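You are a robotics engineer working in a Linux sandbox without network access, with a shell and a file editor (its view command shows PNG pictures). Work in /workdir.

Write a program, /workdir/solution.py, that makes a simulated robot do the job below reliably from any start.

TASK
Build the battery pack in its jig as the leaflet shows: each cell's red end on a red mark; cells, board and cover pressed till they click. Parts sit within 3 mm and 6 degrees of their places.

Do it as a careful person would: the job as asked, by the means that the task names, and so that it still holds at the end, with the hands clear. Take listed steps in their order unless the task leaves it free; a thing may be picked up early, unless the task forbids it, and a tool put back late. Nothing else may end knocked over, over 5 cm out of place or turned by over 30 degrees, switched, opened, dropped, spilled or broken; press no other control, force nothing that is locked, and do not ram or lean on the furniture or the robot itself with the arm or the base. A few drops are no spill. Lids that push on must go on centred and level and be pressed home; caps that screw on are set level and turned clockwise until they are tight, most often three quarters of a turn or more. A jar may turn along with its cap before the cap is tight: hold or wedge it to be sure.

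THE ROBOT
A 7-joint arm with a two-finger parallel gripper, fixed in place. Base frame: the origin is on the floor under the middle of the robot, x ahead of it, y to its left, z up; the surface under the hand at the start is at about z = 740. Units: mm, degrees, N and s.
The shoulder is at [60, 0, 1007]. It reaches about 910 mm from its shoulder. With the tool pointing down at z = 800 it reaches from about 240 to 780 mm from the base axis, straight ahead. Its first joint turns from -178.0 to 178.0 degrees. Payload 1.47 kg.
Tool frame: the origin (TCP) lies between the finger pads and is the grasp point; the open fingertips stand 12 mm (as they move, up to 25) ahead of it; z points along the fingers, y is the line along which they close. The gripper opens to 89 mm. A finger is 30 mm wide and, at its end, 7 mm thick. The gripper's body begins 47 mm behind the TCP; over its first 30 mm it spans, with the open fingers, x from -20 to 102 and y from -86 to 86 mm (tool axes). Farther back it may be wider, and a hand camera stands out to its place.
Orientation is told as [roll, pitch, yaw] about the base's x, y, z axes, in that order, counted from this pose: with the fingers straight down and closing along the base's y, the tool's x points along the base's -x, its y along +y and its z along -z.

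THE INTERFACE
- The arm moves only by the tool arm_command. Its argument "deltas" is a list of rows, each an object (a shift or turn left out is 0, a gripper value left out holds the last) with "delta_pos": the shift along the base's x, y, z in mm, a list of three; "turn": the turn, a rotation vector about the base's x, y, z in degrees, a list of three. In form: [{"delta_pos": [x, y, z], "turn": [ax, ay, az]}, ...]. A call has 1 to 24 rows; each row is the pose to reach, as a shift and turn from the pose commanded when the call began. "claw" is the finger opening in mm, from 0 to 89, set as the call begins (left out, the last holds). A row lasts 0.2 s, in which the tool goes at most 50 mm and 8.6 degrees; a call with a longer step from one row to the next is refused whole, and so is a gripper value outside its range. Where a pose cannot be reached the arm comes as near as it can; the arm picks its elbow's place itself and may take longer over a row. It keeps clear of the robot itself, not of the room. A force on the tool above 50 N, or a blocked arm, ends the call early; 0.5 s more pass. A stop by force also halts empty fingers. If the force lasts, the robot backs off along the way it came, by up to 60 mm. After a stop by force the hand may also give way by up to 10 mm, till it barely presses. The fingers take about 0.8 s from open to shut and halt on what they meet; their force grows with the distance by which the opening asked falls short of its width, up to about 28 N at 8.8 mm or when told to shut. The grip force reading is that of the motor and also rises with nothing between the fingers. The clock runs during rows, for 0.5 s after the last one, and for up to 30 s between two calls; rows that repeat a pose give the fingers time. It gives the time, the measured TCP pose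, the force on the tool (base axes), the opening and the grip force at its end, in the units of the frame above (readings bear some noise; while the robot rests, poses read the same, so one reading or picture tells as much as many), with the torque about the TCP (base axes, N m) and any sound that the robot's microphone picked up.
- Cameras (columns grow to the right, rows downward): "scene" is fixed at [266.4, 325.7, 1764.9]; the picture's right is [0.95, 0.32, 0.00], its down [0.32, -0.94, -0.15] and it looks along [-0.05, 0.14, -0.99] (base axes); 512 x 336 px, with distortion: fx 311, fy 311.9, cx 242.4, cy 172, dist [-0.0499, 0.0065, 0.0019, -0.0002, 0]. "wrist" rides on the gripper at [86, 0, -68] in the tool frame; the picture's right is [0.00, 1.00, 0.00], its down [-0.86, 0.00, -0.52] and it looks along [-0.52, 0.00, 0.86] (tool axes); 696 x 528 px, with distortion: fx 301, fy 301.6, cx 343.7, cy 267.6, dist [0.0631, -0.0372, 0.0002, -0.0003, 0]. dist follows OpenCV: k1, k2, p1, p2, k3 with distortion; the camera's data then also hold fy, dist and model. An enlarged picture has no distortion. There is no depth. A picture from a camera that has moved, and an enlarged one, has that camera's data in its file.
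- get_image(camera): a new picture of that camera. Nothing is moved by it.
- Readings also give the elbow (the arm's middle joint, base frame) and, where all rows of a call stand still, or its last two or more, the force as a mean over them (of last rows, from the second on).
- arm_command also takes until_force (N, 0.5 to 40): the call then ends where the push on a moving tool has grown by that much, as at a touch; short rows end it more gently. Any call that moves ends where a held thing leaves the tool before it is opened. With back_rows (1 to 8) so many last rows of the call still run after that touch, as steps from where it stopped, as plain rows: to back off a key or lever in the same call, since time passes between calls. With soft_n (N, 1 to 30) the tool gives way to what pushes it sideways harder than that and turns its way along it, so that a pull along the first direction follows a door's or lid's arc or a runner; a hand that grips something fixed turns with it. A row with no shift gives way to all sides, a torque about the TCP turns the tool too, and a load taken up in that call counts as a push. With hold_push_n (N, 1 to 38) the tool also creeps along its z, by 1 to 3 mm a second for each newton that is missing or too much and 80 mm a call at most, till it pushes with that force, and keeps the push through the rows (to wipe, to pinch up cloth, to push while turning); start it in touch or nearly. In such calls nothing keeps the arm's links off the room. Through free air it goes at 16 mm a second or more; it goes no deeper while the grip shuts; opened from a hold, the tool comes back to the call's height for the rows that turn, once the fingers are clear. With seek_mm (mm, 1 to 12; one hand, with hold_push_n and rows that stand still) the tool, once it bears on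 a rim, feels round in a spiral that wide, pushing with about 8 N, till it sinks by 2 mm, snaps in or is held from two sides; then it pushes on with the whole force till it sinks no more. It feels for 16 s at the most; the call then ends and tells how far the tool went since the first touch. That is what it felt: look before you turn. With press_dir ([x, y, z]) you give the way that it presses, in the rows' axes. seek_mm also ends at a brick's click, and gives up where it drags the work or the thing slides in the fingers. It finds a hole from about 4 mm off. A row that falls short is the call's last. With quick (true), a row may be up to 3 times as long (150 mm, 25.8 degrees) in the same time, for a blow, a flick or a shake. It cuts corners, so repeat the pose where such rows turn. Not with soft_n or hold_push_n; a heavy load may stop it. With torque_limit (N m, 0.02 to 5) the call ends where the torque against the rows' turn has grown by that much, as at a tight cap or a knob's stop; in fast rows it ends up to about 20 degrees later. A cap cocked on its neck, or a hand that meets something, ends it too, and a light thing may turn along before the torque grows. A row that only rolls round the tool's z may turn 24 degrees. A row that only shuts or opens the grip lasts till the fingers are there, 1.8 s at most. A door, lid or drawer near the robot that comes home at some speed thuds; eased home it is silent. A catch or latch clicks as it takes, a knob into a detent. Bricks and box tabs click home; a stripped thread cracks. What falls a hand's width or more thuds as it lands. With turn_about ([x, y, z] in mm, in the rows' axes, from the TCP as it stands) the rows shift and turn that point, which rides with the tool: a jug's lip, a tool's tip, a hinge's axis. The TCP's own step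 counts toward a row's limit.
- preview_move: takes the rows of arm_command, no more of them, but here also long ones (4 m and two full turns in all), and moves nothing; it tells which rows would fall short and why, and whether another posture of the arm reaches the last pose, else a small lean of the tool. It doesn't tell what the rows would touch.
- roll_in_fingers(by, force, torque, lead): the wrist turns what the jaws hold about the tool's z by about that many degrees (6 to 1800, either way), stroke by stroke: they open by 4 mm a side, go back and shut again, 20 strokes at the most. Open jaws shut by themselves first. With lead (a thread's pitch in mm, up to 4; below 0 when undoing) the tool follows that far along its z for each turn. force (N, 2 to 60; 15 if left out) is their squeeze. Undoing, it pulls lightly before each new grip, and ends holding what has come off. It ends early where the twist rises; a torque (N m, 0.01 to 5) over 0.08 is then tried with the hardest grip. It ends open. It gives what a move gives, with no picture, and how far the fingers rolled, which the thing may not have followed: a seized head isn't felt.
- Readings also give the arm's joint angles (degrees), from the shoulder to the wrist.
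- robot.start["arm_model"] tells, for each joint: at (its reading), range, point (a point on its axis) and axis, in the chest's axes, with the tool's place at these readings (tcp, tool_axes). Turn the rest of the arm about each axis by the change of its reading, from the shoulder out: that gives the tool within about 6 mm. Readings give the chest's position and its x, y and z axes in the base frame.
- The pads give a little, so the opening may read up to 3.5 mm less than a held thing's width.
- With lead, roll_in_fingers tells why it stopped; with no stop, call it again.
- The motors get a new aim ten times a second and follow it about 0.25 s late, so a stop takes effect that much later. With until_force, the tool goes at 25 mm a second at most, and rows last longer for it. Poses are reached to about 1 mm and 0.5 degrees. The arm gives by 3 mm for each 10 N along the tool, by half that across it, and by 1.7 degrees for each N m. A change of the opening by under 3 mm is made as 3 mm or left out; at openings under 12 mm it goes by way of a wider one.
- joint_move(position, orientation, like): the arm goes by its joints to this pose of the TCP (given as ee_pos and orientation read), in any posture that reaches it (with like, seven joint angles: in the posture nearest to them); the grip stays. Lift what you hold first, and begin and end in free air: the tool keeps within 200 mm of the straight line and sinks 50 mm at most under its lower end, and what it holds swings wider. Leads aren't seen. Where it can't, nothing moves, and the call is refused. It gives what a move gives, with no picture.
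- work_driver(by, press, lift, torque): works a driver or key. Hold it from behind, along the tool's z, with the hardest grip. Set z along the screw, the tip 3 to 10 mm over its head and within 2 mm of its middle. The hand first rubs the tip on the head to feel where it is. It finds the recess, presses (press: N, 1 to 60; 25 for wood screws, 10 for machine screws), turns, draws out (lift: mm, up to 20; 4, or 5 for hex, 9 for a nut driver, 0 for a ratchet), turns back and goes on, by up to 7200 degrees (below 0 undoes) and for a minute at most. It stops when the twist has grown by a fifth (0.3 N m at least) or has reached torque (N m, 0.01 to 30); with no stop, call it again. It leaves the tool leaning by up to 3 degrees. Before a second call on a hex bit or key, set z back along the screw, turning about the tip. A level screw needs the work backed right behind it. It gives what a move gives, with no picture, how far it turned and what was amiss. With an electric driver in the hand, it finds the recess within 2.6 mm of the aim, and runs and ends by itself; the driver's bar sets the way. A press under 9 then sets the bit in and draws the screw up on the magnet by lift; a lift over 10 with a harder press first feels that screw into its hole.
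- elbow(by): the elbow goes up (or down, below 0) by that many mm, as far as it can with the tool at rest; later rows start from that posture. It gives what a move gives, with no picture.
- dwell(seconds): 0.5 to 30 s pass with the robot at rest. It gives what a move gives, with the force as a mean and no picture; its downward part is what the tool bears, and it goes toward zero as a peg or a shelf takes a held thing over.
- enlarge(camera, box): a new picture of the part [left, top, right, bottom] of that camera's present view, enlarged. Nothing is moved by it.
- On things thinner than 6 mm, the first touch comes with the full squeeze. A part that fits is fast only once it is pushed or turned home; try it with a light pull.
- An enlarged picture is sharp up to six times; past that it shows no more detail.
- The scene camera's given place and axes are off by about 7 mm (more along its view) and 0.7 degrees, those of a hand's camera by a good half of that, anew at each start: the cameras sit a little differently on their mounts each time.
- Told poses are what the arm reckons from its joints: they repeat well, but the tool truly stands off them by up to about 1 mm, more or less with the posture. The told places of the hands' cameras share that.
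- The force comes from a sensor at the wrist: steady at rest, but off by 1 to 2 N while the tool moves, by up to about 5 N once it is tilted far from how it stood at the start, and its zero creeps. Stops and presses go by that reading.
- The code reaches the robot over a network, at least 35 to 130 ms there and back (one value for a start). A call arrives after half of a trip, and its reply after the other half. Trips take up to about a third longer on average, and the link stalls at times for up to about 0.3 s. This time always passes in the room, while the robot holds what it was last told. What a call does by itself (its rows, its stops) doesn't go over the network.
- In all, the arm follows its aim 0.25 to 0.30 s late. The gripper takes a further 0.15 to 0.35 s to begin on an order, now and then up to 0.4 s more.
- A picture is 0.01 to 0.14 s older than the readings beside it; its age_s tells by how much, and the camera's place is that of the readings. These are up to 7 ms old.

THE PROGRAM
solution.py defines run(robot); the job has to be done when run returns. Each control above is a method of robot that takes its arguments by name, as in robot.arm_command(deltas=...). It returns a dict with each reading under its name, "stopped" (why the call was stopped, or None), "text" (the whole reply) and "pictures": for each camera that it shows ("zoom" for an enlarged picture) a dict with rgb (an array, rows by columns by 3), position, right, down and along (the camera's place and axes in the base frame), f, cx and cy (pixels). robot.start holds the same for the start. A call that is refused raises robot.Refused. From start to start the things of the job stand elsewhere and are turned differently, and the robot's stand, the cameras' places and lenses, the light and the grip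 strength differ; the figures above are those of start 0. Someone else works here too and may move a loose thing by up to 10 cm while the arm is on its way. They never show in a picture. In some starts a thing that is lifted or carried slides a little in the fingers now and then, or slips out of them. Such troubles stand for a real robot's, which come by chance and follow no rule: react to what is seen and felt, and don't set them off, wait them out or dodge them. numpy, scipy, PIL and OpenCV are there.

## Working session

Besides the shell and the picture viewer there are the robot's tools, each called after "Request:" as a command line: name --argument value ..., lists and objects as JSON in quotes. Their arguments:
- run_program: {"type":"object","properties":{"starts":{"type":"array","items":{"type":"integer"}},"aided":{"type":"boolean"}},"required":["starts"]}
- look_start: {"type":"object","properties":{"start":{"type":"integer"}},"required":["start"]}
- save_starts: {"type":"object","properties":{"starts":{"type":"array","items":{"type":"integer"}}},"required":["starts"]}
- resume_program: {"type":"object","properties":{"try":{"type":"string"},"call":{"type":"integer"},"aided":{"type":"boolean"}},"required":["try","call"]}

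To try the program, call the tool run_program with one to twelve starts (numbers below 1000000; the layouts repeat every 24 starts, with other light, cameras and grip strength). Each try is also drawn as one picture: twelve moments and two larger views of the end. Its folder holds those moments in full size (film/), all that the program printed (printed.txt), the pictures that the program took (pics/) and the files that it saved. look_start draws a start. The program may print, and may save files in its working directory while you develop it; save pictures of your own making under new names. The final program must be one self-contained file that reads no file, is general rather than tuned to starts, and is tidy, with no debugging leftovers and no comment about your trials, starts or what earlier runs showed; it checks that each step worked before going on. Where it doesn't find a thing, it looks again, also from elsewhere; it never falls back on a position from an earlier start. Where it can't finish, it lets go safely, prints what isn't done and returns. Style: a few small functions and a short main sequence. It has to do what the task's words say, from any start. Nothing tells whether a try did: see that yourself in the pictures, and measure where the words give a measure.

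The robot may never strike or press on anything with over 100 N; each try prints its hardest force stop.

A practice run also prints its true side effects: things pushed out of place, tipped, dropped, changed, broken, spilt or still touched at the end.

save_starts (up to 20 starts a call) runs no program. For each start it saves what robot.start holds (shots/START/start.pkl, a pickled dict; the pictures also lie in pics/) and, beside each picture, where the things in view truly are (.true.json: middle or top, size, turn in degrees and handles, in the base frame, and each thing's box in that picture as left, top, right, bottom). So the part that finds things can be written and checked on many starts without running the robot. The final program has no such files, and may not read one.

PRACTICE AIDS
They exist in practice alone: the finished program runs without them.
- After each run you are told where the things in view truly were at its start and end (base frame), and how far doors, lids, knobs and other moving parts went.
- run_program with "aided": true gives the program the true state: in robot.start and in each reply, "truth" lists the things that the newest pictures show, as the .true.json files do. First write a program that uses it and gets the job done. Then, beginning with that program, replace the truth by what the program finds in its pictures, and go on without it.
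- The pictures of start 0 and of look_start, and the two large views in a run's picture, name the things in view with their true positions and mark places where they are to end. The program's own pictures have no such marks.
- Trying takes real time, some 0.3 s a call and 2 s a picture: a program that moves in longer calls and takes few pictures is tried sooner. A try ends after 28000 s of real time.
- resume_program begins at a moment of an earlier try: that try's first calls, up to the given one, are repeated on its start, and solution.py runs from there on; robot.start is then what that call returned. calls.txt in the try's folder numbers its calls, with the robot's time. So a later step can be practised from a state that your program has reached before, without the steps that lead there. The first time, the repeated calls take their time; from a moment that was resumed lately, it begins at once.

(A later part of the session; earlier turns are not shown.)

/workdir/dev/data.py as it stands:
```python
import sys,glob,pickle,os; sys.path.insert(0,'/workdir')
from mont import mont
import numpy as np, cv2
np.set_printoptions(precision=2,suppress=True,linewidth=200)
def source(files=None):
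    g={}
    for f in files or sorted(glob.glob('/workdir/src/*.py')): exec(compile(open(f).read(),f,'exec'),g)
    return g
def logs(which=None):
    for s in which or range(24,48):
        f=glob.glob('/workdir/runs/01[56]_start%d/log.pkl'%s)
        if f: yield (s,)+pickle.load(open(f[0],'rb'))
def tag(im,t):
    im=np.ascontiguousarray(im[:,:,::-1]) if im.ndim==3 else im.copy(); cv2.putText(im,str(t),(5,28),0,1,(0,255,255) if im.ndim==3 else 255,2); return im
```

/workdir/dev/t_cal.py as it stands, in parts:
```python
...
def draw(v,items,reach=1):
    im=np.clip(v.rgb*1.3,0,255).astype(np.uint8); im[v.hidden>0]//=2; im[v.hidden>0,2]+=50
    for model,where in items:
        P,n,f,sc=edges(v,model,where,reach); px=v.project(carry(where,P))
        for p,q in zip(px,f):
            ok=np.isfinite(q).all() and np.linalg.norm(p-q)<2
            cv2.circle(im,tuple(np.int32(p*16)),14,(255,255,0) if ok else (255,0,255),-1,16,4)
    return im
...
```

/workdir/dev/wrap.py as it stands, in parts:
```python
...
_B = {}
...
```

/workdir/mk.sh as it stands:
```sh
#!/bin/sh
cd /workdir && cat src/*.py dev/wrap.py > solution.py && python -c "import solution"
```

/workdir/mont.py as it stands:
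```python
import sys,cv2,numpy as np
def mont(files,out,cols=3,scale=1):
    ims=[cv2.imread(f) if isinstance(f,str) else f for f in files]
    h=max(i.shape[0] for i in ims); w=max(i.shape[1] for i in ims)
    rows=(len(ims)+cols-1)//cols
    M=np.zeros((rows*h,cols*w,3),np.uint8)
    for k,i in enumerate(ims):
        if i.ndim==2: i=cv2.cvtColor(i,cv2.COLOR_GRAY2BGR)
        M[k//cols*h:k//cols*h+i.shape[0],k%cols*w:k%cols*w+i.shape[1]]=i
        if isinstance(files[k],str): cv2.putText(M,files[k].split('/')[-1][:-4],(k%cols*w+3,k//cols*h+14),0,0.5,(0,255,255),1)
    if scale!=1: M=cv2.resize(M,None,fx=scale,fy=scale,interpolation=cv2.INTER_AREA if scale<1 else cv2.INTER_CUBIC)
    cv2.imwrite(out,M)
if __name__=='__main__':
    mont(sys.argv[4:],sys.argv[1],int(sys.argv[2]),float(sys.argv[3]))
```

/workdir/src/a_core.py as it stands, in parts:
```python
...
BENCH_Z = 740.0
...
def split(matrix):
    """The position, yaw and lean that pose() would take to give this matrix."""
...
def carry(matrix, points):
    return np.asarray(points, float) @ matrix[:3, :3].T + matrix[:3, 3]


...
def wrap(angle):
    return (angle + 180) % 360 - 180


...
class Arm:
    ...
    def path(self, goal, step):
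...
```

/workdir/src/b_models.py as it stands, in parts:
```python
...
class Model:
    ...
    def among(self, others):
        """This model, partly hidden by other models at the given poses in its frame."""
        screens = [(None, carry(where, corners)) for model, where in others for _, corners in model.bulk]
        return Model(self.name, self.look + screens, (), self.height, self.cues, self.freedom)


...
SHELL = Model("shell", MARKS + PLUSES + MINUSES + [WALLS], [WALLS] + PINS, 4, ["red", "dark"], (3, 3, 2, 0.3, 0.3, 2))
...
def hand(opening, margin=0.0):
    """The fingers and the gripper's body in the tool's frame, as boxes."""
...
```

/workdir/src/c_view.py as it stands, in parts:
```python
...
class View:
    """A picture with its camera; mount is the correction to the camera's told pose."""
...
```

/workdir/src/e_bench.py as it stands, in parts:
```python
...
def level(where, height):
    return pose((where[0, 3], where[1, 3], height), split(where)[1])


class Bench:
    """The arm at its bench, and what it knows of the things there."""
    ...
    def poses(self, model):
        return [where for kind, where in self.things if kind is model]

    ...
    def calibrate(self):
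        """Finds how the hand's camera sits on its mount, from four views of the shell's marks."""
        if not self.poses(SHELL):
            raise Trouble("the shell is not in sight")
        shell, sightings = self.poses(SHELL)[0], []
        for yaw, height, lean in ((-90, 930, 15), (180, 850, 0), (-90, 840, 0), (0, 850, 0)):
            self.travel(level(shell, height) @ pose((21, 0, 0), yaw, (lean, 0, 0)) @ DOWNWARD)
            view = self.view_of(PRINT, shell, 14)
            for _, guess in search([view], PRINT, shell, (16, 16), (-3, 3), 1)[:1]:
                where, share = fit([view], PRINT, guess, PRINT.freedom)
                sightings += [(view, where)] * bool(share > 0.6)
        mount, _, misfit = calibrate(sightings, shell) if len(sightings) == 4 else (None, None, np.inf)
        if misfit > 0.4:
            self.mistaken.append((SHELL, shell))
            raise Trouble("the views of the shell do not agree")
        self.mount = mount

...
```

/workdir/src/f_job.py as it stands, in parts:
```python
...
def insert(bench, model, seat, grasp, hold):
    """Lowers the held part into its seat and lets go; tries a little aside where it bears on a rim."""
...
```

```bash
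cd /workdir/runs/017_start0 && head -30 printed.txt; ls pics | tr '\n' ' '; cat pics/$(ls pics | grep json | tail -1)
```

```text
    9 #9 survey jig [-428  294   11   -1] | shell tray [-509  115    0    0] | cell tray [-236  127    0   -1] | plate tray [-181  316    0    2] | shell [-509  159    0    0] | cell [-333  239    7   -1] | cell [-171  197    6   12] | cell [-293  137    7  116] | cell [-334   23   11   18] | cell [-65 372   6 -90] | cell [-185   75    8  179] | board [ -73  155   -5 -137] | cover [-508   72    3    1]
   26 #17 mount [-0.  -5.  -2.  -0.7  0.2  0.3]
   32 #21 survey jig [-427  294   11   -1] | shell tray [-508  114    0    0] | cell tray [-234  125    0   -1] | plate tray [-179  314    0    2] | shell [-509  158    1    0] | cell [-332  237    7   -1] | cell [-292  136   11  116] | cell [-184   72   11  178] | cell [-170  196    9   12] | cell [-64 370   7 -90] | cell [-334   23   12   18] | board [ -70  152   -4 -137] | cover [-508   70    1    0]
   38 #23   locate jig share 0.63 [-427.9  294.8   11.4    0.    -0.    -0.7] moved [-1.2  0.7 -0.1  0.   0.   0.2]
   38 #23   inspect play [0.0, 0.0, 0.0] share 0.58
   43 #27   locate shell share 0.85 [-506.1  158.4    1.2   -0.    -0.1   -0. ] moved [ 2.4  0.1  0.3  0.   0.1 -0.1]
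   49 #30   took shell w 57.4 cost 1.5 direct [ 0.   0.  25.5  0.   0.   0. ] dev [-0.3  0.   0.4] room 59 stretch 383
   52 #33   hold share 0.90 [-1.3 -0.7  0.5  0.  -0.1 -0. ] w 57.4 SLID
   58 #35   touch False tool-goal [ 0.6 -0.3  0.4] z 775.7 F [ 0.9 -0.3 -0.4]
   64 #39   locate jig share 0.41 [-428.2  294.5   11.3    0.    -0.    -0.8] moved [-0.3 -0.3 -0.  -0.   0.  -0.1]
Trouble: the jig is not where it was
   68 #43 survey jig [-426  295   12   -1] | shell tray [-509  115    0    0] | cell tray [-235  126    0   -1] | plate tray [-179  315    0    2] | shell [-427  295    8   -1] | cell [-332  239    9   -1] | cell [-170  197    8   12] | cell [-61 371   6 -91] | cell [-185   74   11  180] | cell [-293  136   10  116] | cell [-332   22   11   21] | board [ -72  154   -1 -138] | cover [-509   71    2    0]
   74 #45   locate jig share 0.37 [-428.5  294.8   11.8   -0.    -0.    -0.8] moved [-2.5 -0.6 -0.  -0.   0.   0.1]
Trouble: the jig is not where it was
   79 #49 survey jig [-427  295   12   -1] | shell tray [-509  114    0    0] | cell tray [-234  126    0   -1] | plate tray [-179  314    0    2] | shell [-427  295    7   -1] | cell [-332  238    9   -2] | cell [-333   21   12   18] | cell [-170  196    9   12] | cell [-292  136   11  116] | cell [-184   74   12 -179] | cell [-63 370   7 -90] | board [ -71  153   -2 -137] | cover [-508   71    3    0]
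   86 #51   locate jig share 0.38 [-428.6  294.7   12.    -0.     0.    -0.8] moved [-1.9  0.1  0.1 -0.   0.   0.1]
Trouble: the jig is not where it was
   90 #55 survey jig [-426  294   12   -1] | shell tray [-508  114    0    0] | cell tray [-234  125    0   -1] | plate tray [-179  314    0    2] | shell [-427  294    7   -1] | cell [-332  237    8    0] | cell [-292  136   11  116] | cell [-184   73   11  178] | cell [-333   21   13   18] | cell [-64 370   7 -90] | cell [-170  196    9   12] | board [ -70  152   -4 -137] | cover [-508   70    2    0]
   96 #57   locate jig share 0.38 [-428.1  294.8   11.8    0.     0.    -0.8] moved [-1.6  0.3 -0.   0.   0.   0.1]
Trouble: the jig is not where it was
  100 #61 survey jig [-426  295   12   -1] | shell tray [-509  115    0    0] | cell tray [-235  126    0   -1] | plate tray [-179  315    0    2] | shell [-427  295    7   -1] | cell [-332  239    8   -1] | cell [-170  197    8   12] | cell [-61 371   5 -91] | cell [-293  136    9  116] | cell [-185   74   12  179] | cell [-332   22   11   21] | board [ -71  153   -2 -137] | cover [-508   71    2    0]
  106 #63   locate jig share 0.39 [-428.4  294.7   11.8    0.    -0.    -0.8] moved [-2.1 -0.7 -0.  -0.   0.   0. ]
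Trouble: the jig is not where it was
  111 #67 survey jig [-426  294   12   -1] | shell tray [-509  114    0    0] | cell tray [-234  126    0   -1] | plate tray [-179  314    0    2] | shell [-427  295    7   -1] | cell [-332  238    8   -1] | cell [-333   21   12   18] | cell [-170  196    8   12] | cell [-292  136   10  116] | cell [-184   74   11 -179] | cell [-63 370   7 -90] | board [ -71  153   -2 -137] | cover [-508   71    3    0]
  117 #69   locate jig share 0.36 [-428.2  294.9   11.8   -0.    -0.    -0.8] moved [-1.8  0.3 -0.  -0.   0.   0.1]
Trouble: the jig is not where it was
Not done: shell, contact plate, contact plate, contact plate, contact plate, cell, cell, cell, cell, cell, cell, board, cover
000_scene.json 000_scene.png 000_wrist.json 000_wrist.png 001_scene.json 001_scene.png 006_wrist.json 006_wrist.png 008_zoom.json 008_zoom.png 010_zoom.json 010_zoom.png 013_zoom.json 013_zoom.png 015_zoom.json 015_zoom.png 018_zoom.json 018_zoom.png 020_zoom.json 020_zoom.png 023_zoom.json 023_zoom.png 025_zoom.json 025_zoom.png 028_zoom.json 028_zoom.png 030_zoom.json 030_zoom.png 033_zoom.json 033_zoom.png 040_zoom.json 040_zoom.png 048_zoom.json 048_zoom.png 051_zoom.json 051_zoom.png 053_zoom.json 053_zoom.png 056_zoom.json 056_zoom.png 058_zoom.json 058_zoom.png 060_zoom.json 060_zoom.png 063_zoom.json 063_zoom.png 065_zoom.json 065_zoom.png 067_zoom.json 067_zoom.png 070_zoom.json 070_zoom.png 072_zoom.json 072_zoom.png 074_zoom.json 074_zoom.png 077_zoom.json 077_zoom.png 079_zoom.json 079_zoom.png 081_zoom.json 081_zoom.png 084_zoom.json 084_zoom.png {"position": [108.9, 680.7, 933.1], "right": [1.0, -0.0059, -0.0022], "down": [-0.004, -0.8565, 0.5163], "along": [-0.0049, -0.5163, -0.8565], "f": 429.8, "cx": 341.4, "cy": 317.6, "age_s": 0.043}
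```

```bash
cd /workdir/runs/017_start0/pics && python /workdir/mont.py /workdir/pics/a.png 3 0.95 028_zoom.png 030_zoom.png 033_zoom.png 040_zoom.png 048_zoom.png 084_zoom.png
```

```text
(no output)
```

View /workdir/pics/a.png

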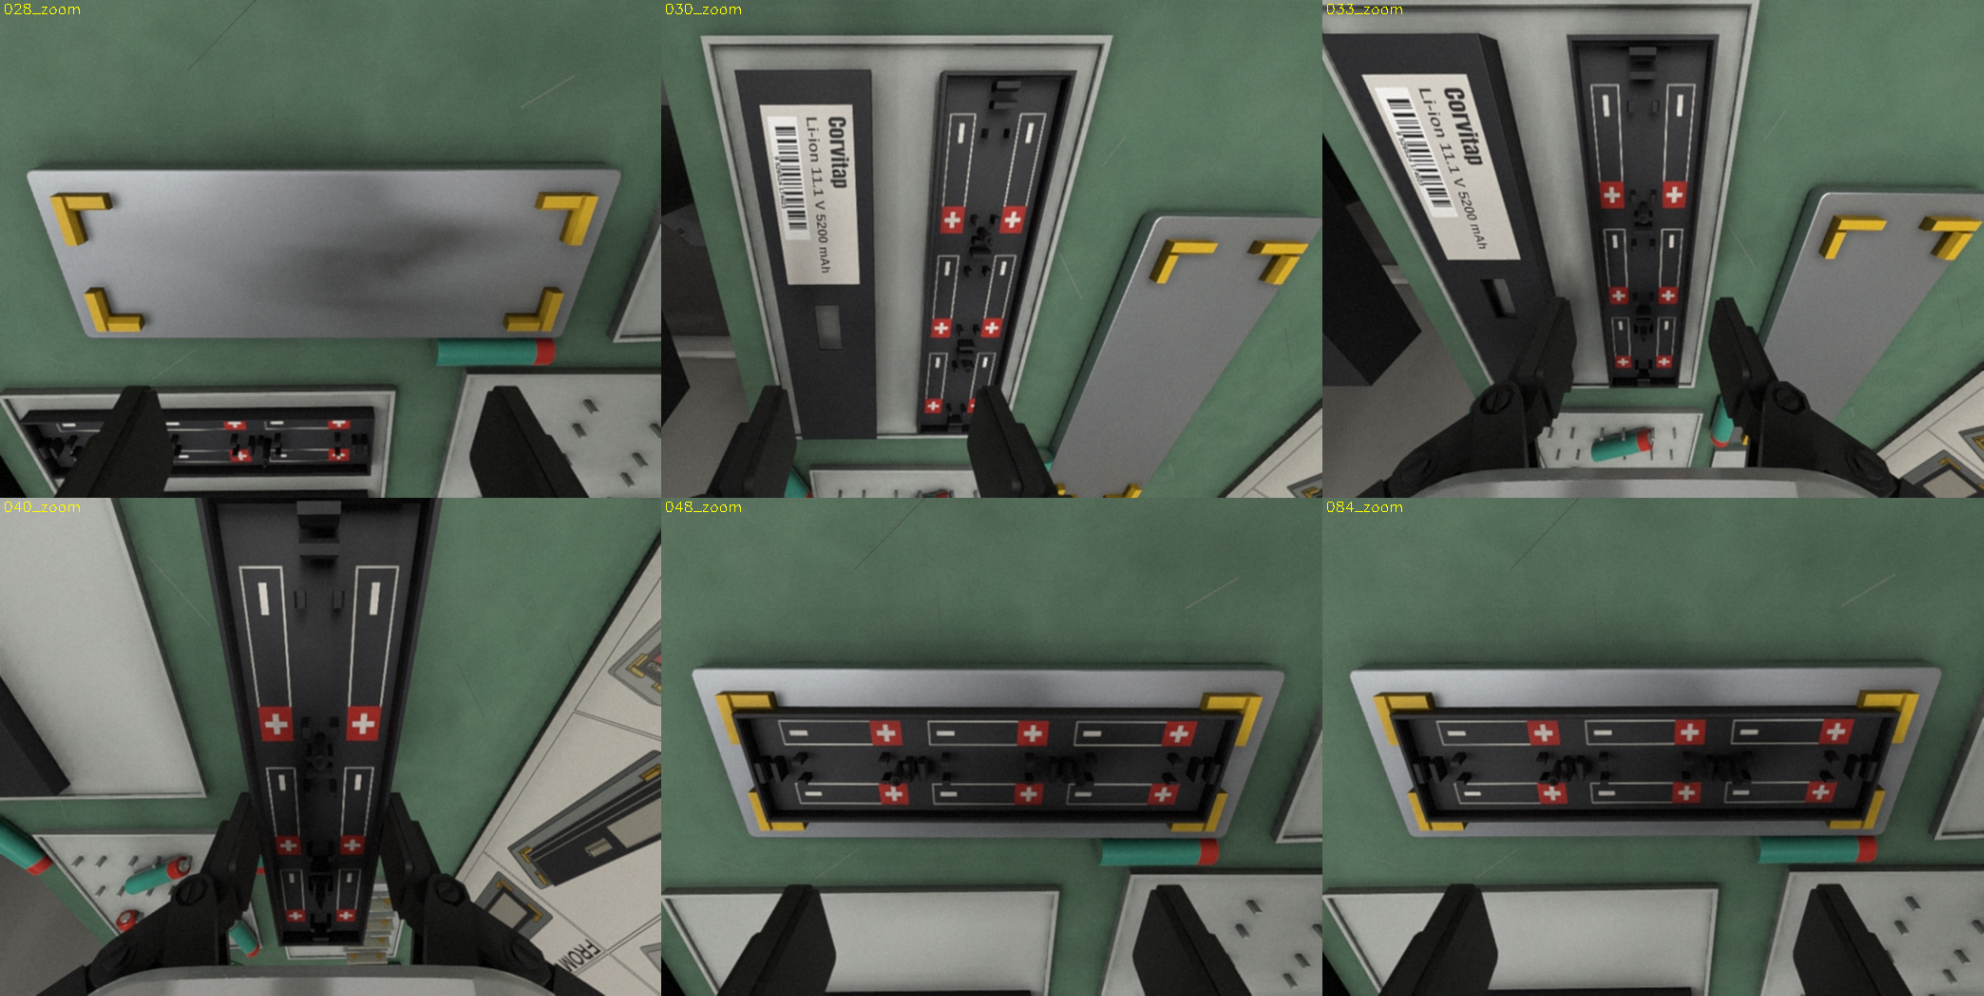

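```bash
cd /workdir && python - <<'E'
s=open('src/e_bench.py').read()
s=s.replace("shell, sightings = self.poses(SHELL)[0], []","shell, sightings = level(self.poses(SHELL)[0], BENCH_Z + SHELL.height), []")
s=s.replace("self.mistaken.append((SHELL, shell))","self.mistaken.append((SHELL, self.poses(SHELL)[0]))")
open('src/e_bench.py','w').write(s)
s=open('dev/wrap.py').read()
s+='''
_view = Bench.view
def _v(self, points):
    v = _view(self, points); v.k = _B['k'] = _B.get('k', -1) + 1
    v.meta = (v.k, self.mount, self.mat, self.arm.tool, self.arm.opening); return v
Bench.view = _v
_fit2 = fit
def fit(views, model, guess, freedom, reaches=(4, 2, 1, 0.7)):
    r = _fit2(views, model, guess, freedom, reaches)
    import sys
    _B['rec'].append(dict(by=sys._getframe(1).f_code.co_name, n=_B['n'], views=[v.meta for v in views], name=model.name, guess=guess, freedom=freedom, reaches=reaches, result=r, built=[(m.name, s) for m, s in _B['b'].built])); return r
_run = run
def run(robot):
    try: _run(robot)
    finally: _pickle.dump((_B['rec'], _B['b'].frame, _B['b'].width), open('rec.pkl', 'wb'))
'''
open('dev/wrap.py','w').write(s)
E
./mk.sh
```

```text
(no output)
```

Request:
run_program --starts '[0]'

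```text
start 0: the program ran to its end; ended at 204 s after 130 calls; force stops 0; side effects: none; picture: runs/018_start0/film.png
truly, at the start (base frame, mm): battery jig middle [110.0, 595.0, 749.0], turned 0.0 degrees; battery shell middle [30.0, 459.0, 756.0], turned 1.0 degrees; contact plate middle [293.0, 648.0, 753.0], turned 2.0 degrees; protection board middle [468.0, 459.0, 746.0], turned -136.0 degrees; battery cover middle [32.0, 371.0, 751.0], turned 1.0 degrees; lithium cell middle [206.0, 539.0, 749.0], turned 1.0 degrees; lithium cell middle [355.0, 378.0, 753.0], turned 180.0 degrees; lithium cell middle [208.0, 322.0, 749.0], turned 20.0 degrees; lithium cell middle [368.0, 502.0, 753.0], turned 14.0 degrees; lithium cell middle [247.0, 439.0, 753.0], turned 117.0 degrees; lithium cell middle [474.0, 676.0, 749.0], turned -91.0 degrees; shell tray middle [31.0, 415.0, 743.0], turned 1.0 degrees; cell tray middle [305.0, 430.0, 747.0], turned 0.0 degrees
truly, at the end (base frame, mm): battery jig middle [110.0, 595.0, 749.0], turned 0.0 degrees; battery shell middle [110.0, 595.0, 764.0], turned 0.0 degrees; contact plate middle [6.0, 595.0, 763.0], turned 0.0 degrees; contact plate middle [377.0, 651.0, 753.0], turned 3.0 degrees; contact plate middle [419.0, 653.0, 753.0], turned 3.0 degrees; protection board middle [468.0, 459.0, 746.0], turned -136.0 degrees; battery cover middle [32.0, 371.0, 751.0], turned 1.0 degrees; lithium cell middle [355.0, 378.0, 753.0], turned 180.0 degrees; lithium cell middle [208.0, 322.0, 749.0], turned 20.0 degrees; lithium cell middle [368.0, 502.0, 753.0], turned 14.0 degrees; lithium cell middle [247.0, 439.0, 753.0], turned 117.0 degrees; lithium cell middle [474.0, 676.0, 749.0], turned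 -91.0 degrees; plate tray middle [358.0, 619.0, 746.0], turned 3.0 degrees; cell tray middle [305.0, 430.0, 747.0], turned 0.0 degrees; battery leaflet middle [157.0, 839.0, 873.0], turned -6.0 degrees; shell tray middle [31.0, 415.0, 743.0], turned 1.0 degrees
truly, parts that move: print key slides from 0 (shut) to 2 (open) mm: -0 at the start, -0 to -0 on the way, -0 at the end
ect play [-0.01, 0.13, -0.11] share 0.91
  155 #97   locate contact plate share 0.00 [-115.7  349.4    4.1   -0.     0.     1.7] moved [ 0.  0.  0. -0.  0. -0.]
Trouble: the contact plate is not where it was seen
  161 #102 survey jig [-426  295   12   -1] | shell tray [-508  114    0    0] | cell tray [-233  126    0   -1] | plate tray [-177  315    0    2] | cell [-332  238   11    0] | cell [-292  137   12  116] | cell [-333   22   13   18] | cell [-169  197   11   12] | cell [-183   74   12  178] | cell [-63 371  10 -90] | board [ -71  154   -1 -137] | cover [-508   71    3    0]
  166 #104   locate jig share 0.84 [-425.4  293.7   11.5    0.    -0.    -0.8] moved [ 0.6 -0.9 -0.4  0.  -0.   0. ]
  166 #104   inspect play [-0.03, 0.17, -0.11] share 0.91
  171 #108   locate contact plate share 0.00 [-241.2  345.3    4.    -0.     0.     1.7] moved [ 0.  0.  0.  0. -0.  0.]
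Trouble: the contact plate is not where it was seen
  177 #113 survey jig [-426  296   12   -1] | shell tray [-509  115    0    0] | cell tray [-234  127    0   -1] | plate tray [-178  315    0    2] | cell [-331  239   12   -1] | cell [-170  197   10   12] | cell [-61 372   8 -90] | cell [-292  136   10  116] | cell [-184   75   12 -180] | cell [-331   22   12   21] | board [ -71  155    0 -138] | cover [-508   72    3    0]
  182 #115   locate jig share 0.85 [-425.5  293.4   11.5    0.     0.    -0.8] moved [ 0.7 -2.1 -0.4  0.  -0.  -0. ]
  182 #115   inspect play [-0.03, 0.15, -0.12] share 0.92
  187 #119   locate contact plate share 0.00 [-200.2  347.3    4.2   -0.    -0.     1.7] moved [ 0.  0.  0.  0.  0. -0.]
Trouble: the contact plate is not where it was seen
  193 #124 survey jig [-426  295   12   -1] | shell tray [-509  114    0    0] | cell tray [-234  126    0   -1] | plate tray [-178  315    0    2] | cell [-331  239   11   -1] | cell [-332   21   12   18] | cell [-169  197   10   12] | cell [-183   74   13 -179] | cell [-292  137   11  116] | cell [-62 371   9 -89] | board [ -70  153   -3 -137] | cover [-508   72    4    0]
  198 #126   locate jig share 0.85 [-425.5  293.7   11.6    0.     0.    -0.8] moved [ 0.9 -1.3 -0.4  0.  -0.   0.1]
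  198 #126   inspect play [0.02, 0.18, -0.11] share 0.91
  204 #130   locate contact plate share 0.35 [-157.2  348.3    4.    -0.     0.7    1.7] moved [ 0.7  0.2 -0.   0.   0.7 -0. ]
Trouble: the contact plate is not where it was seen
Not done: contact plate, contact plate, contact plate, cell, cell, cell, cell, cell, cell, board, cover
```

```bash
cd /workdir && cat > dev/rec.py <<'E'
import sys,json; sys.path.insert(0,'/workdir/dev')
from t_cal import *
MODELS={m.name:m for m in list(globals().values()) if isinstance(m,Model)}
def load(run):
    d=glob.glob('/workdir/runs/'+run+'*')[0]; rec,frame,width=pickle.load(open(d+'/rec.pkl','rb'))
    zs=sorted(glob.glob(d+'/pics/*_zoom.png'),key=lambda f:int(os.path.basename(f).split('_')[0]))
    def view(meta):
        k,mount,mat,tool,opening=meta; p=json.load(open(zs[k][:-3]+'json')); p['rgb']=cv2.imread(zs[k])[:,:,::-1]
        return View(p,mount,mat,[carry(tool,c) for _,c in hand(opening,0.8)])
    return rec,view,frame,width
def model_of(r):
    m=MODELS[r['name']]; b=[(MODELS[n],s) for n,s in r['built']]
    if r['by'] in('inspect',): return m.among(b[1:])
    if r['name']=='jig' and r['by']!='pick_out': return m.among(b)
    return m
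def overlay(r,view,where=None):
    return [tag(draw(view(v),[(model_of(r),r['result'][0] if where is None else where)]),'#%d %s %.2f'%(r['n'],r['by'][:8],r['result'][1])) for v in r['views']]
if __name__=='__main__':
    rec,view,frame,width=load(sys.argv[1]); ims=[]
    for a in sys.argv[2:]:
        n,_,name=a.partition(':'); rs=[r for r in rec if r['n']==int(n) and r['name'].startswith(name) and r['by']!='pick_out']
        ims+=overlay(max(rs,key=lambda r:r['result'][1]),view)
    mont(ims,'/workdir/pics/a.png',3 if len(ims)>4 else 2,.95)
E
head -42 runs/018_start0/printed.txt | cut -c1-250
```

```text
    9 #9 survey jig [-427  294   11   -1] | shell tray [-508  114    0    0] | cell tray [-235  127    0   -1] | plate tray [-180  315    0    2] | shell [-509  158    0    0] | cell [-333  238    6    0] | cell [-170  197    6   12] | cell [-333   2
   27 #17 mount [ 0.2 -2.6 -4.1 -0.4  0.1  0.3]
   32 #21 survey jig [-427  295   12   -1] | shell tray [-508  114    0    0] | cell tray [-233  126    0   -1] | plate tray [-177  315    0    2] | shell [-508  159    4    0] | cell [-332  238   11    0] | cell [-292  137   12  116] | cell [-333   
   38 #23   locate jig share 0.90 [-425.8  293.9   11.5    0.    -0.    -0.8] moved [ 0.8 -0.6 -0.3  0.   0.   0. ]
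   38 #23   inspect play [0.0, 0.0, 0.0] share 0.90
   44 #27   locate shell share 0.89 [-505.9  158.2    3.7    0.     0.1   -0. ] moved [ 2.1 -1.1  0.2  0.   0.2 -0.1]
   49 #30   took shell w 57.4 cost 1.5 direct [ 0.   0.  25.5  0.   0.   0. ] dev [-0.3  0.   1. ] room 62 stretch 383
   53 #33   hold share 0.92 [-0.6 -0.6  0.5  0.   0.  -0.2] w 57.4 
   58 #35   touch True tool-goal [0.2 0.3 6. ] z 782.5 F [1.1 0.3 0. ]
   61 #38   hold share 0.92 [-0.4 -0.5  0.4  0.  -0.  -0.3] w 57.4 
   66 #40   touch True tool-goal [0.1 0.6 1.4] z 777.9 F [0.7 1.1 0. ]
   73 #44   locate jig share 0.62 [-425.7  293.4   11.6    0.    -0.    -0.8] moved [ 0.1 -0.5  0.1 -0.  -0.   0. ]
   73 #44   inspect play [0.0, 0.0, 0.0] share 0.62
   73 #44 OK shell share 0.92 [-0.1  0.2  0.2 -0.1  0.1 -0.2]
   78 #48   locate contact plate share 0.99 [-241.4  346.1    4.     0.    -0.     1.6] moved [-0.1  0.6 -0.   0.  -0.1 -0. ]
   83 #51   took contact plate w 51.1 cost 1.2 direct [-1.2  0.  32.2  0.  -8.   0. ] dev [-0.  0.  0.] room 44 stretch 601
   87 #54   hold share 1.00 [-0.2 -0.2 -0.7  0.1  0.4 -0. ] w 51.1 
   92 #56   touch False tool-goal [-0.1  0.2 -0.6] z 787.3 F [0.1 0.4 0. ]
   98 #60   inspect play [-0.05, 0.24, -0.17] share 0.91
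   98 #60 OK contact plate share 0.81 [ 0.3  0.3 -0.   0.   0.4  0.5]
  104 #64   locate contact plate share 0.82 [-199.6  347.4    4.     0.    -0.     1.6] moved [-0.3  0.6 -0.   0.  -0.1 -0. ]
  109 #67   took contact plate w 51.1 cost 1.2 direct [-1.2  0.  32.2  0.  -8.   0. ] dev [-0.3  0.   0.1] room 38 stretch 616
  112 #70   hold share 1.00 [-0.6 -0.2 -0.1  0.1  0.6 -0. ] w 51.1 
  117 #72   touch False tool-goal [-0.   0.2 -0.1] z 787.7 F [0.3 0.1 0.6]
  124 #76   inspect play [-0.05, 0.13, -0.12] share 0.92
Trouble: the contact plate is not seen in its place
  129 #80 survey jig [-426  296   12   -1] | shell tray [-510  115    0    0] | cell tray [-234  127    0   -1] | plate tray [-178  315    0    2] | cell [-170  197   10   12] | cell [-331  239   12   -1] | cell [-61 372   8 -91] | cell [-292  136   
  134 #82   locate jig share 0.83 [-425.7  293.7   11.6    0.    -0.    -0.8] moved [ 0.5 -1.9 -0.4  0.  -0.   0. ]
  134 #82   inspect play [-0.03, 0.14, -0.12] share 0.91
  139 #86   locate contact plate share 0.35 [-157.5  348.6    4.2   -0.     0.6    1.7] moved [ 0.9 -0.  -0.   0.   0.6  0. ]
Trouble: the contact plate is not where it was seen
  145 #91 survey jig [-426  295   12   -1] | shell tray [-508  115    0    0] | cell tray [-234  126    0   -1] | plate tray [-178  315    0    2] | cell [-332  239   12   -1] | cell [-169  197   10   12] | cell [-332   21   12   18] | cell [-291  13
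  149 #93   locate jig share 0.83 [-425.7  293.5   11.6    0.     0.    -0.8] moved [ 0.5 -1.5 -0.4  0.  -0.   0.1]
  149 #93   inspect play [-0.01, 0.13, -0.11] share 0.91
  155 #97   locate contact plate share 0.00 [-115.7  349.4    4.1   -0.     0.     1.7] moved [ 0.  0.  0. -0.  0. -0.]
Trouble: the contact plate is not where it was seen
  161 #102 survey jig [-426  295   12   -1] | shell tray [-508  114    0    0] | cell tray [-233  126    0   -1] | plate tray [-177  315    0    2] | cell [-332  238   11    0] | cell [-292  137   12  116] | cell [-333   22   13   18] | cell [-169  1
  166 #104   locate jig share 0.84 [-425.4  293.7   11.5    0.    -0.    -0.8] moved [ 0.6 -0.9 -0.4  0.  -0.   0. ]
  166 #104   inspect play [-0.03, 0.17, -0.11] share 0.91
  171 #108   locate contact plate share 0.00 [-241.2  345.3    4.    -0.     0.     1.7] moved [ 0.  0.  0.  0. -0.  0.]
Trouble: the contact plate is not where it was seen
  177 #113 survey jig [-426  296   12   -1] | shell tray [-509  115    0    0] | cell tray [-234  127    0   -1] | plate tray [-178  315    0    2] | cell [-331  239   12   -1] | cell [-170  197   10   12] | cell [-61 372   8 -90] | cell [-292  136  
```

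```bash
cd /workdir/dev && python rec.py 018 44:jig 60:cont 76:cont 64 86 97 && ls -la ../pics/a.png
```

```text
-rw-r--r-- 1 agent agent 2962099 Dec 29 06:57 ../pics/a.png
```

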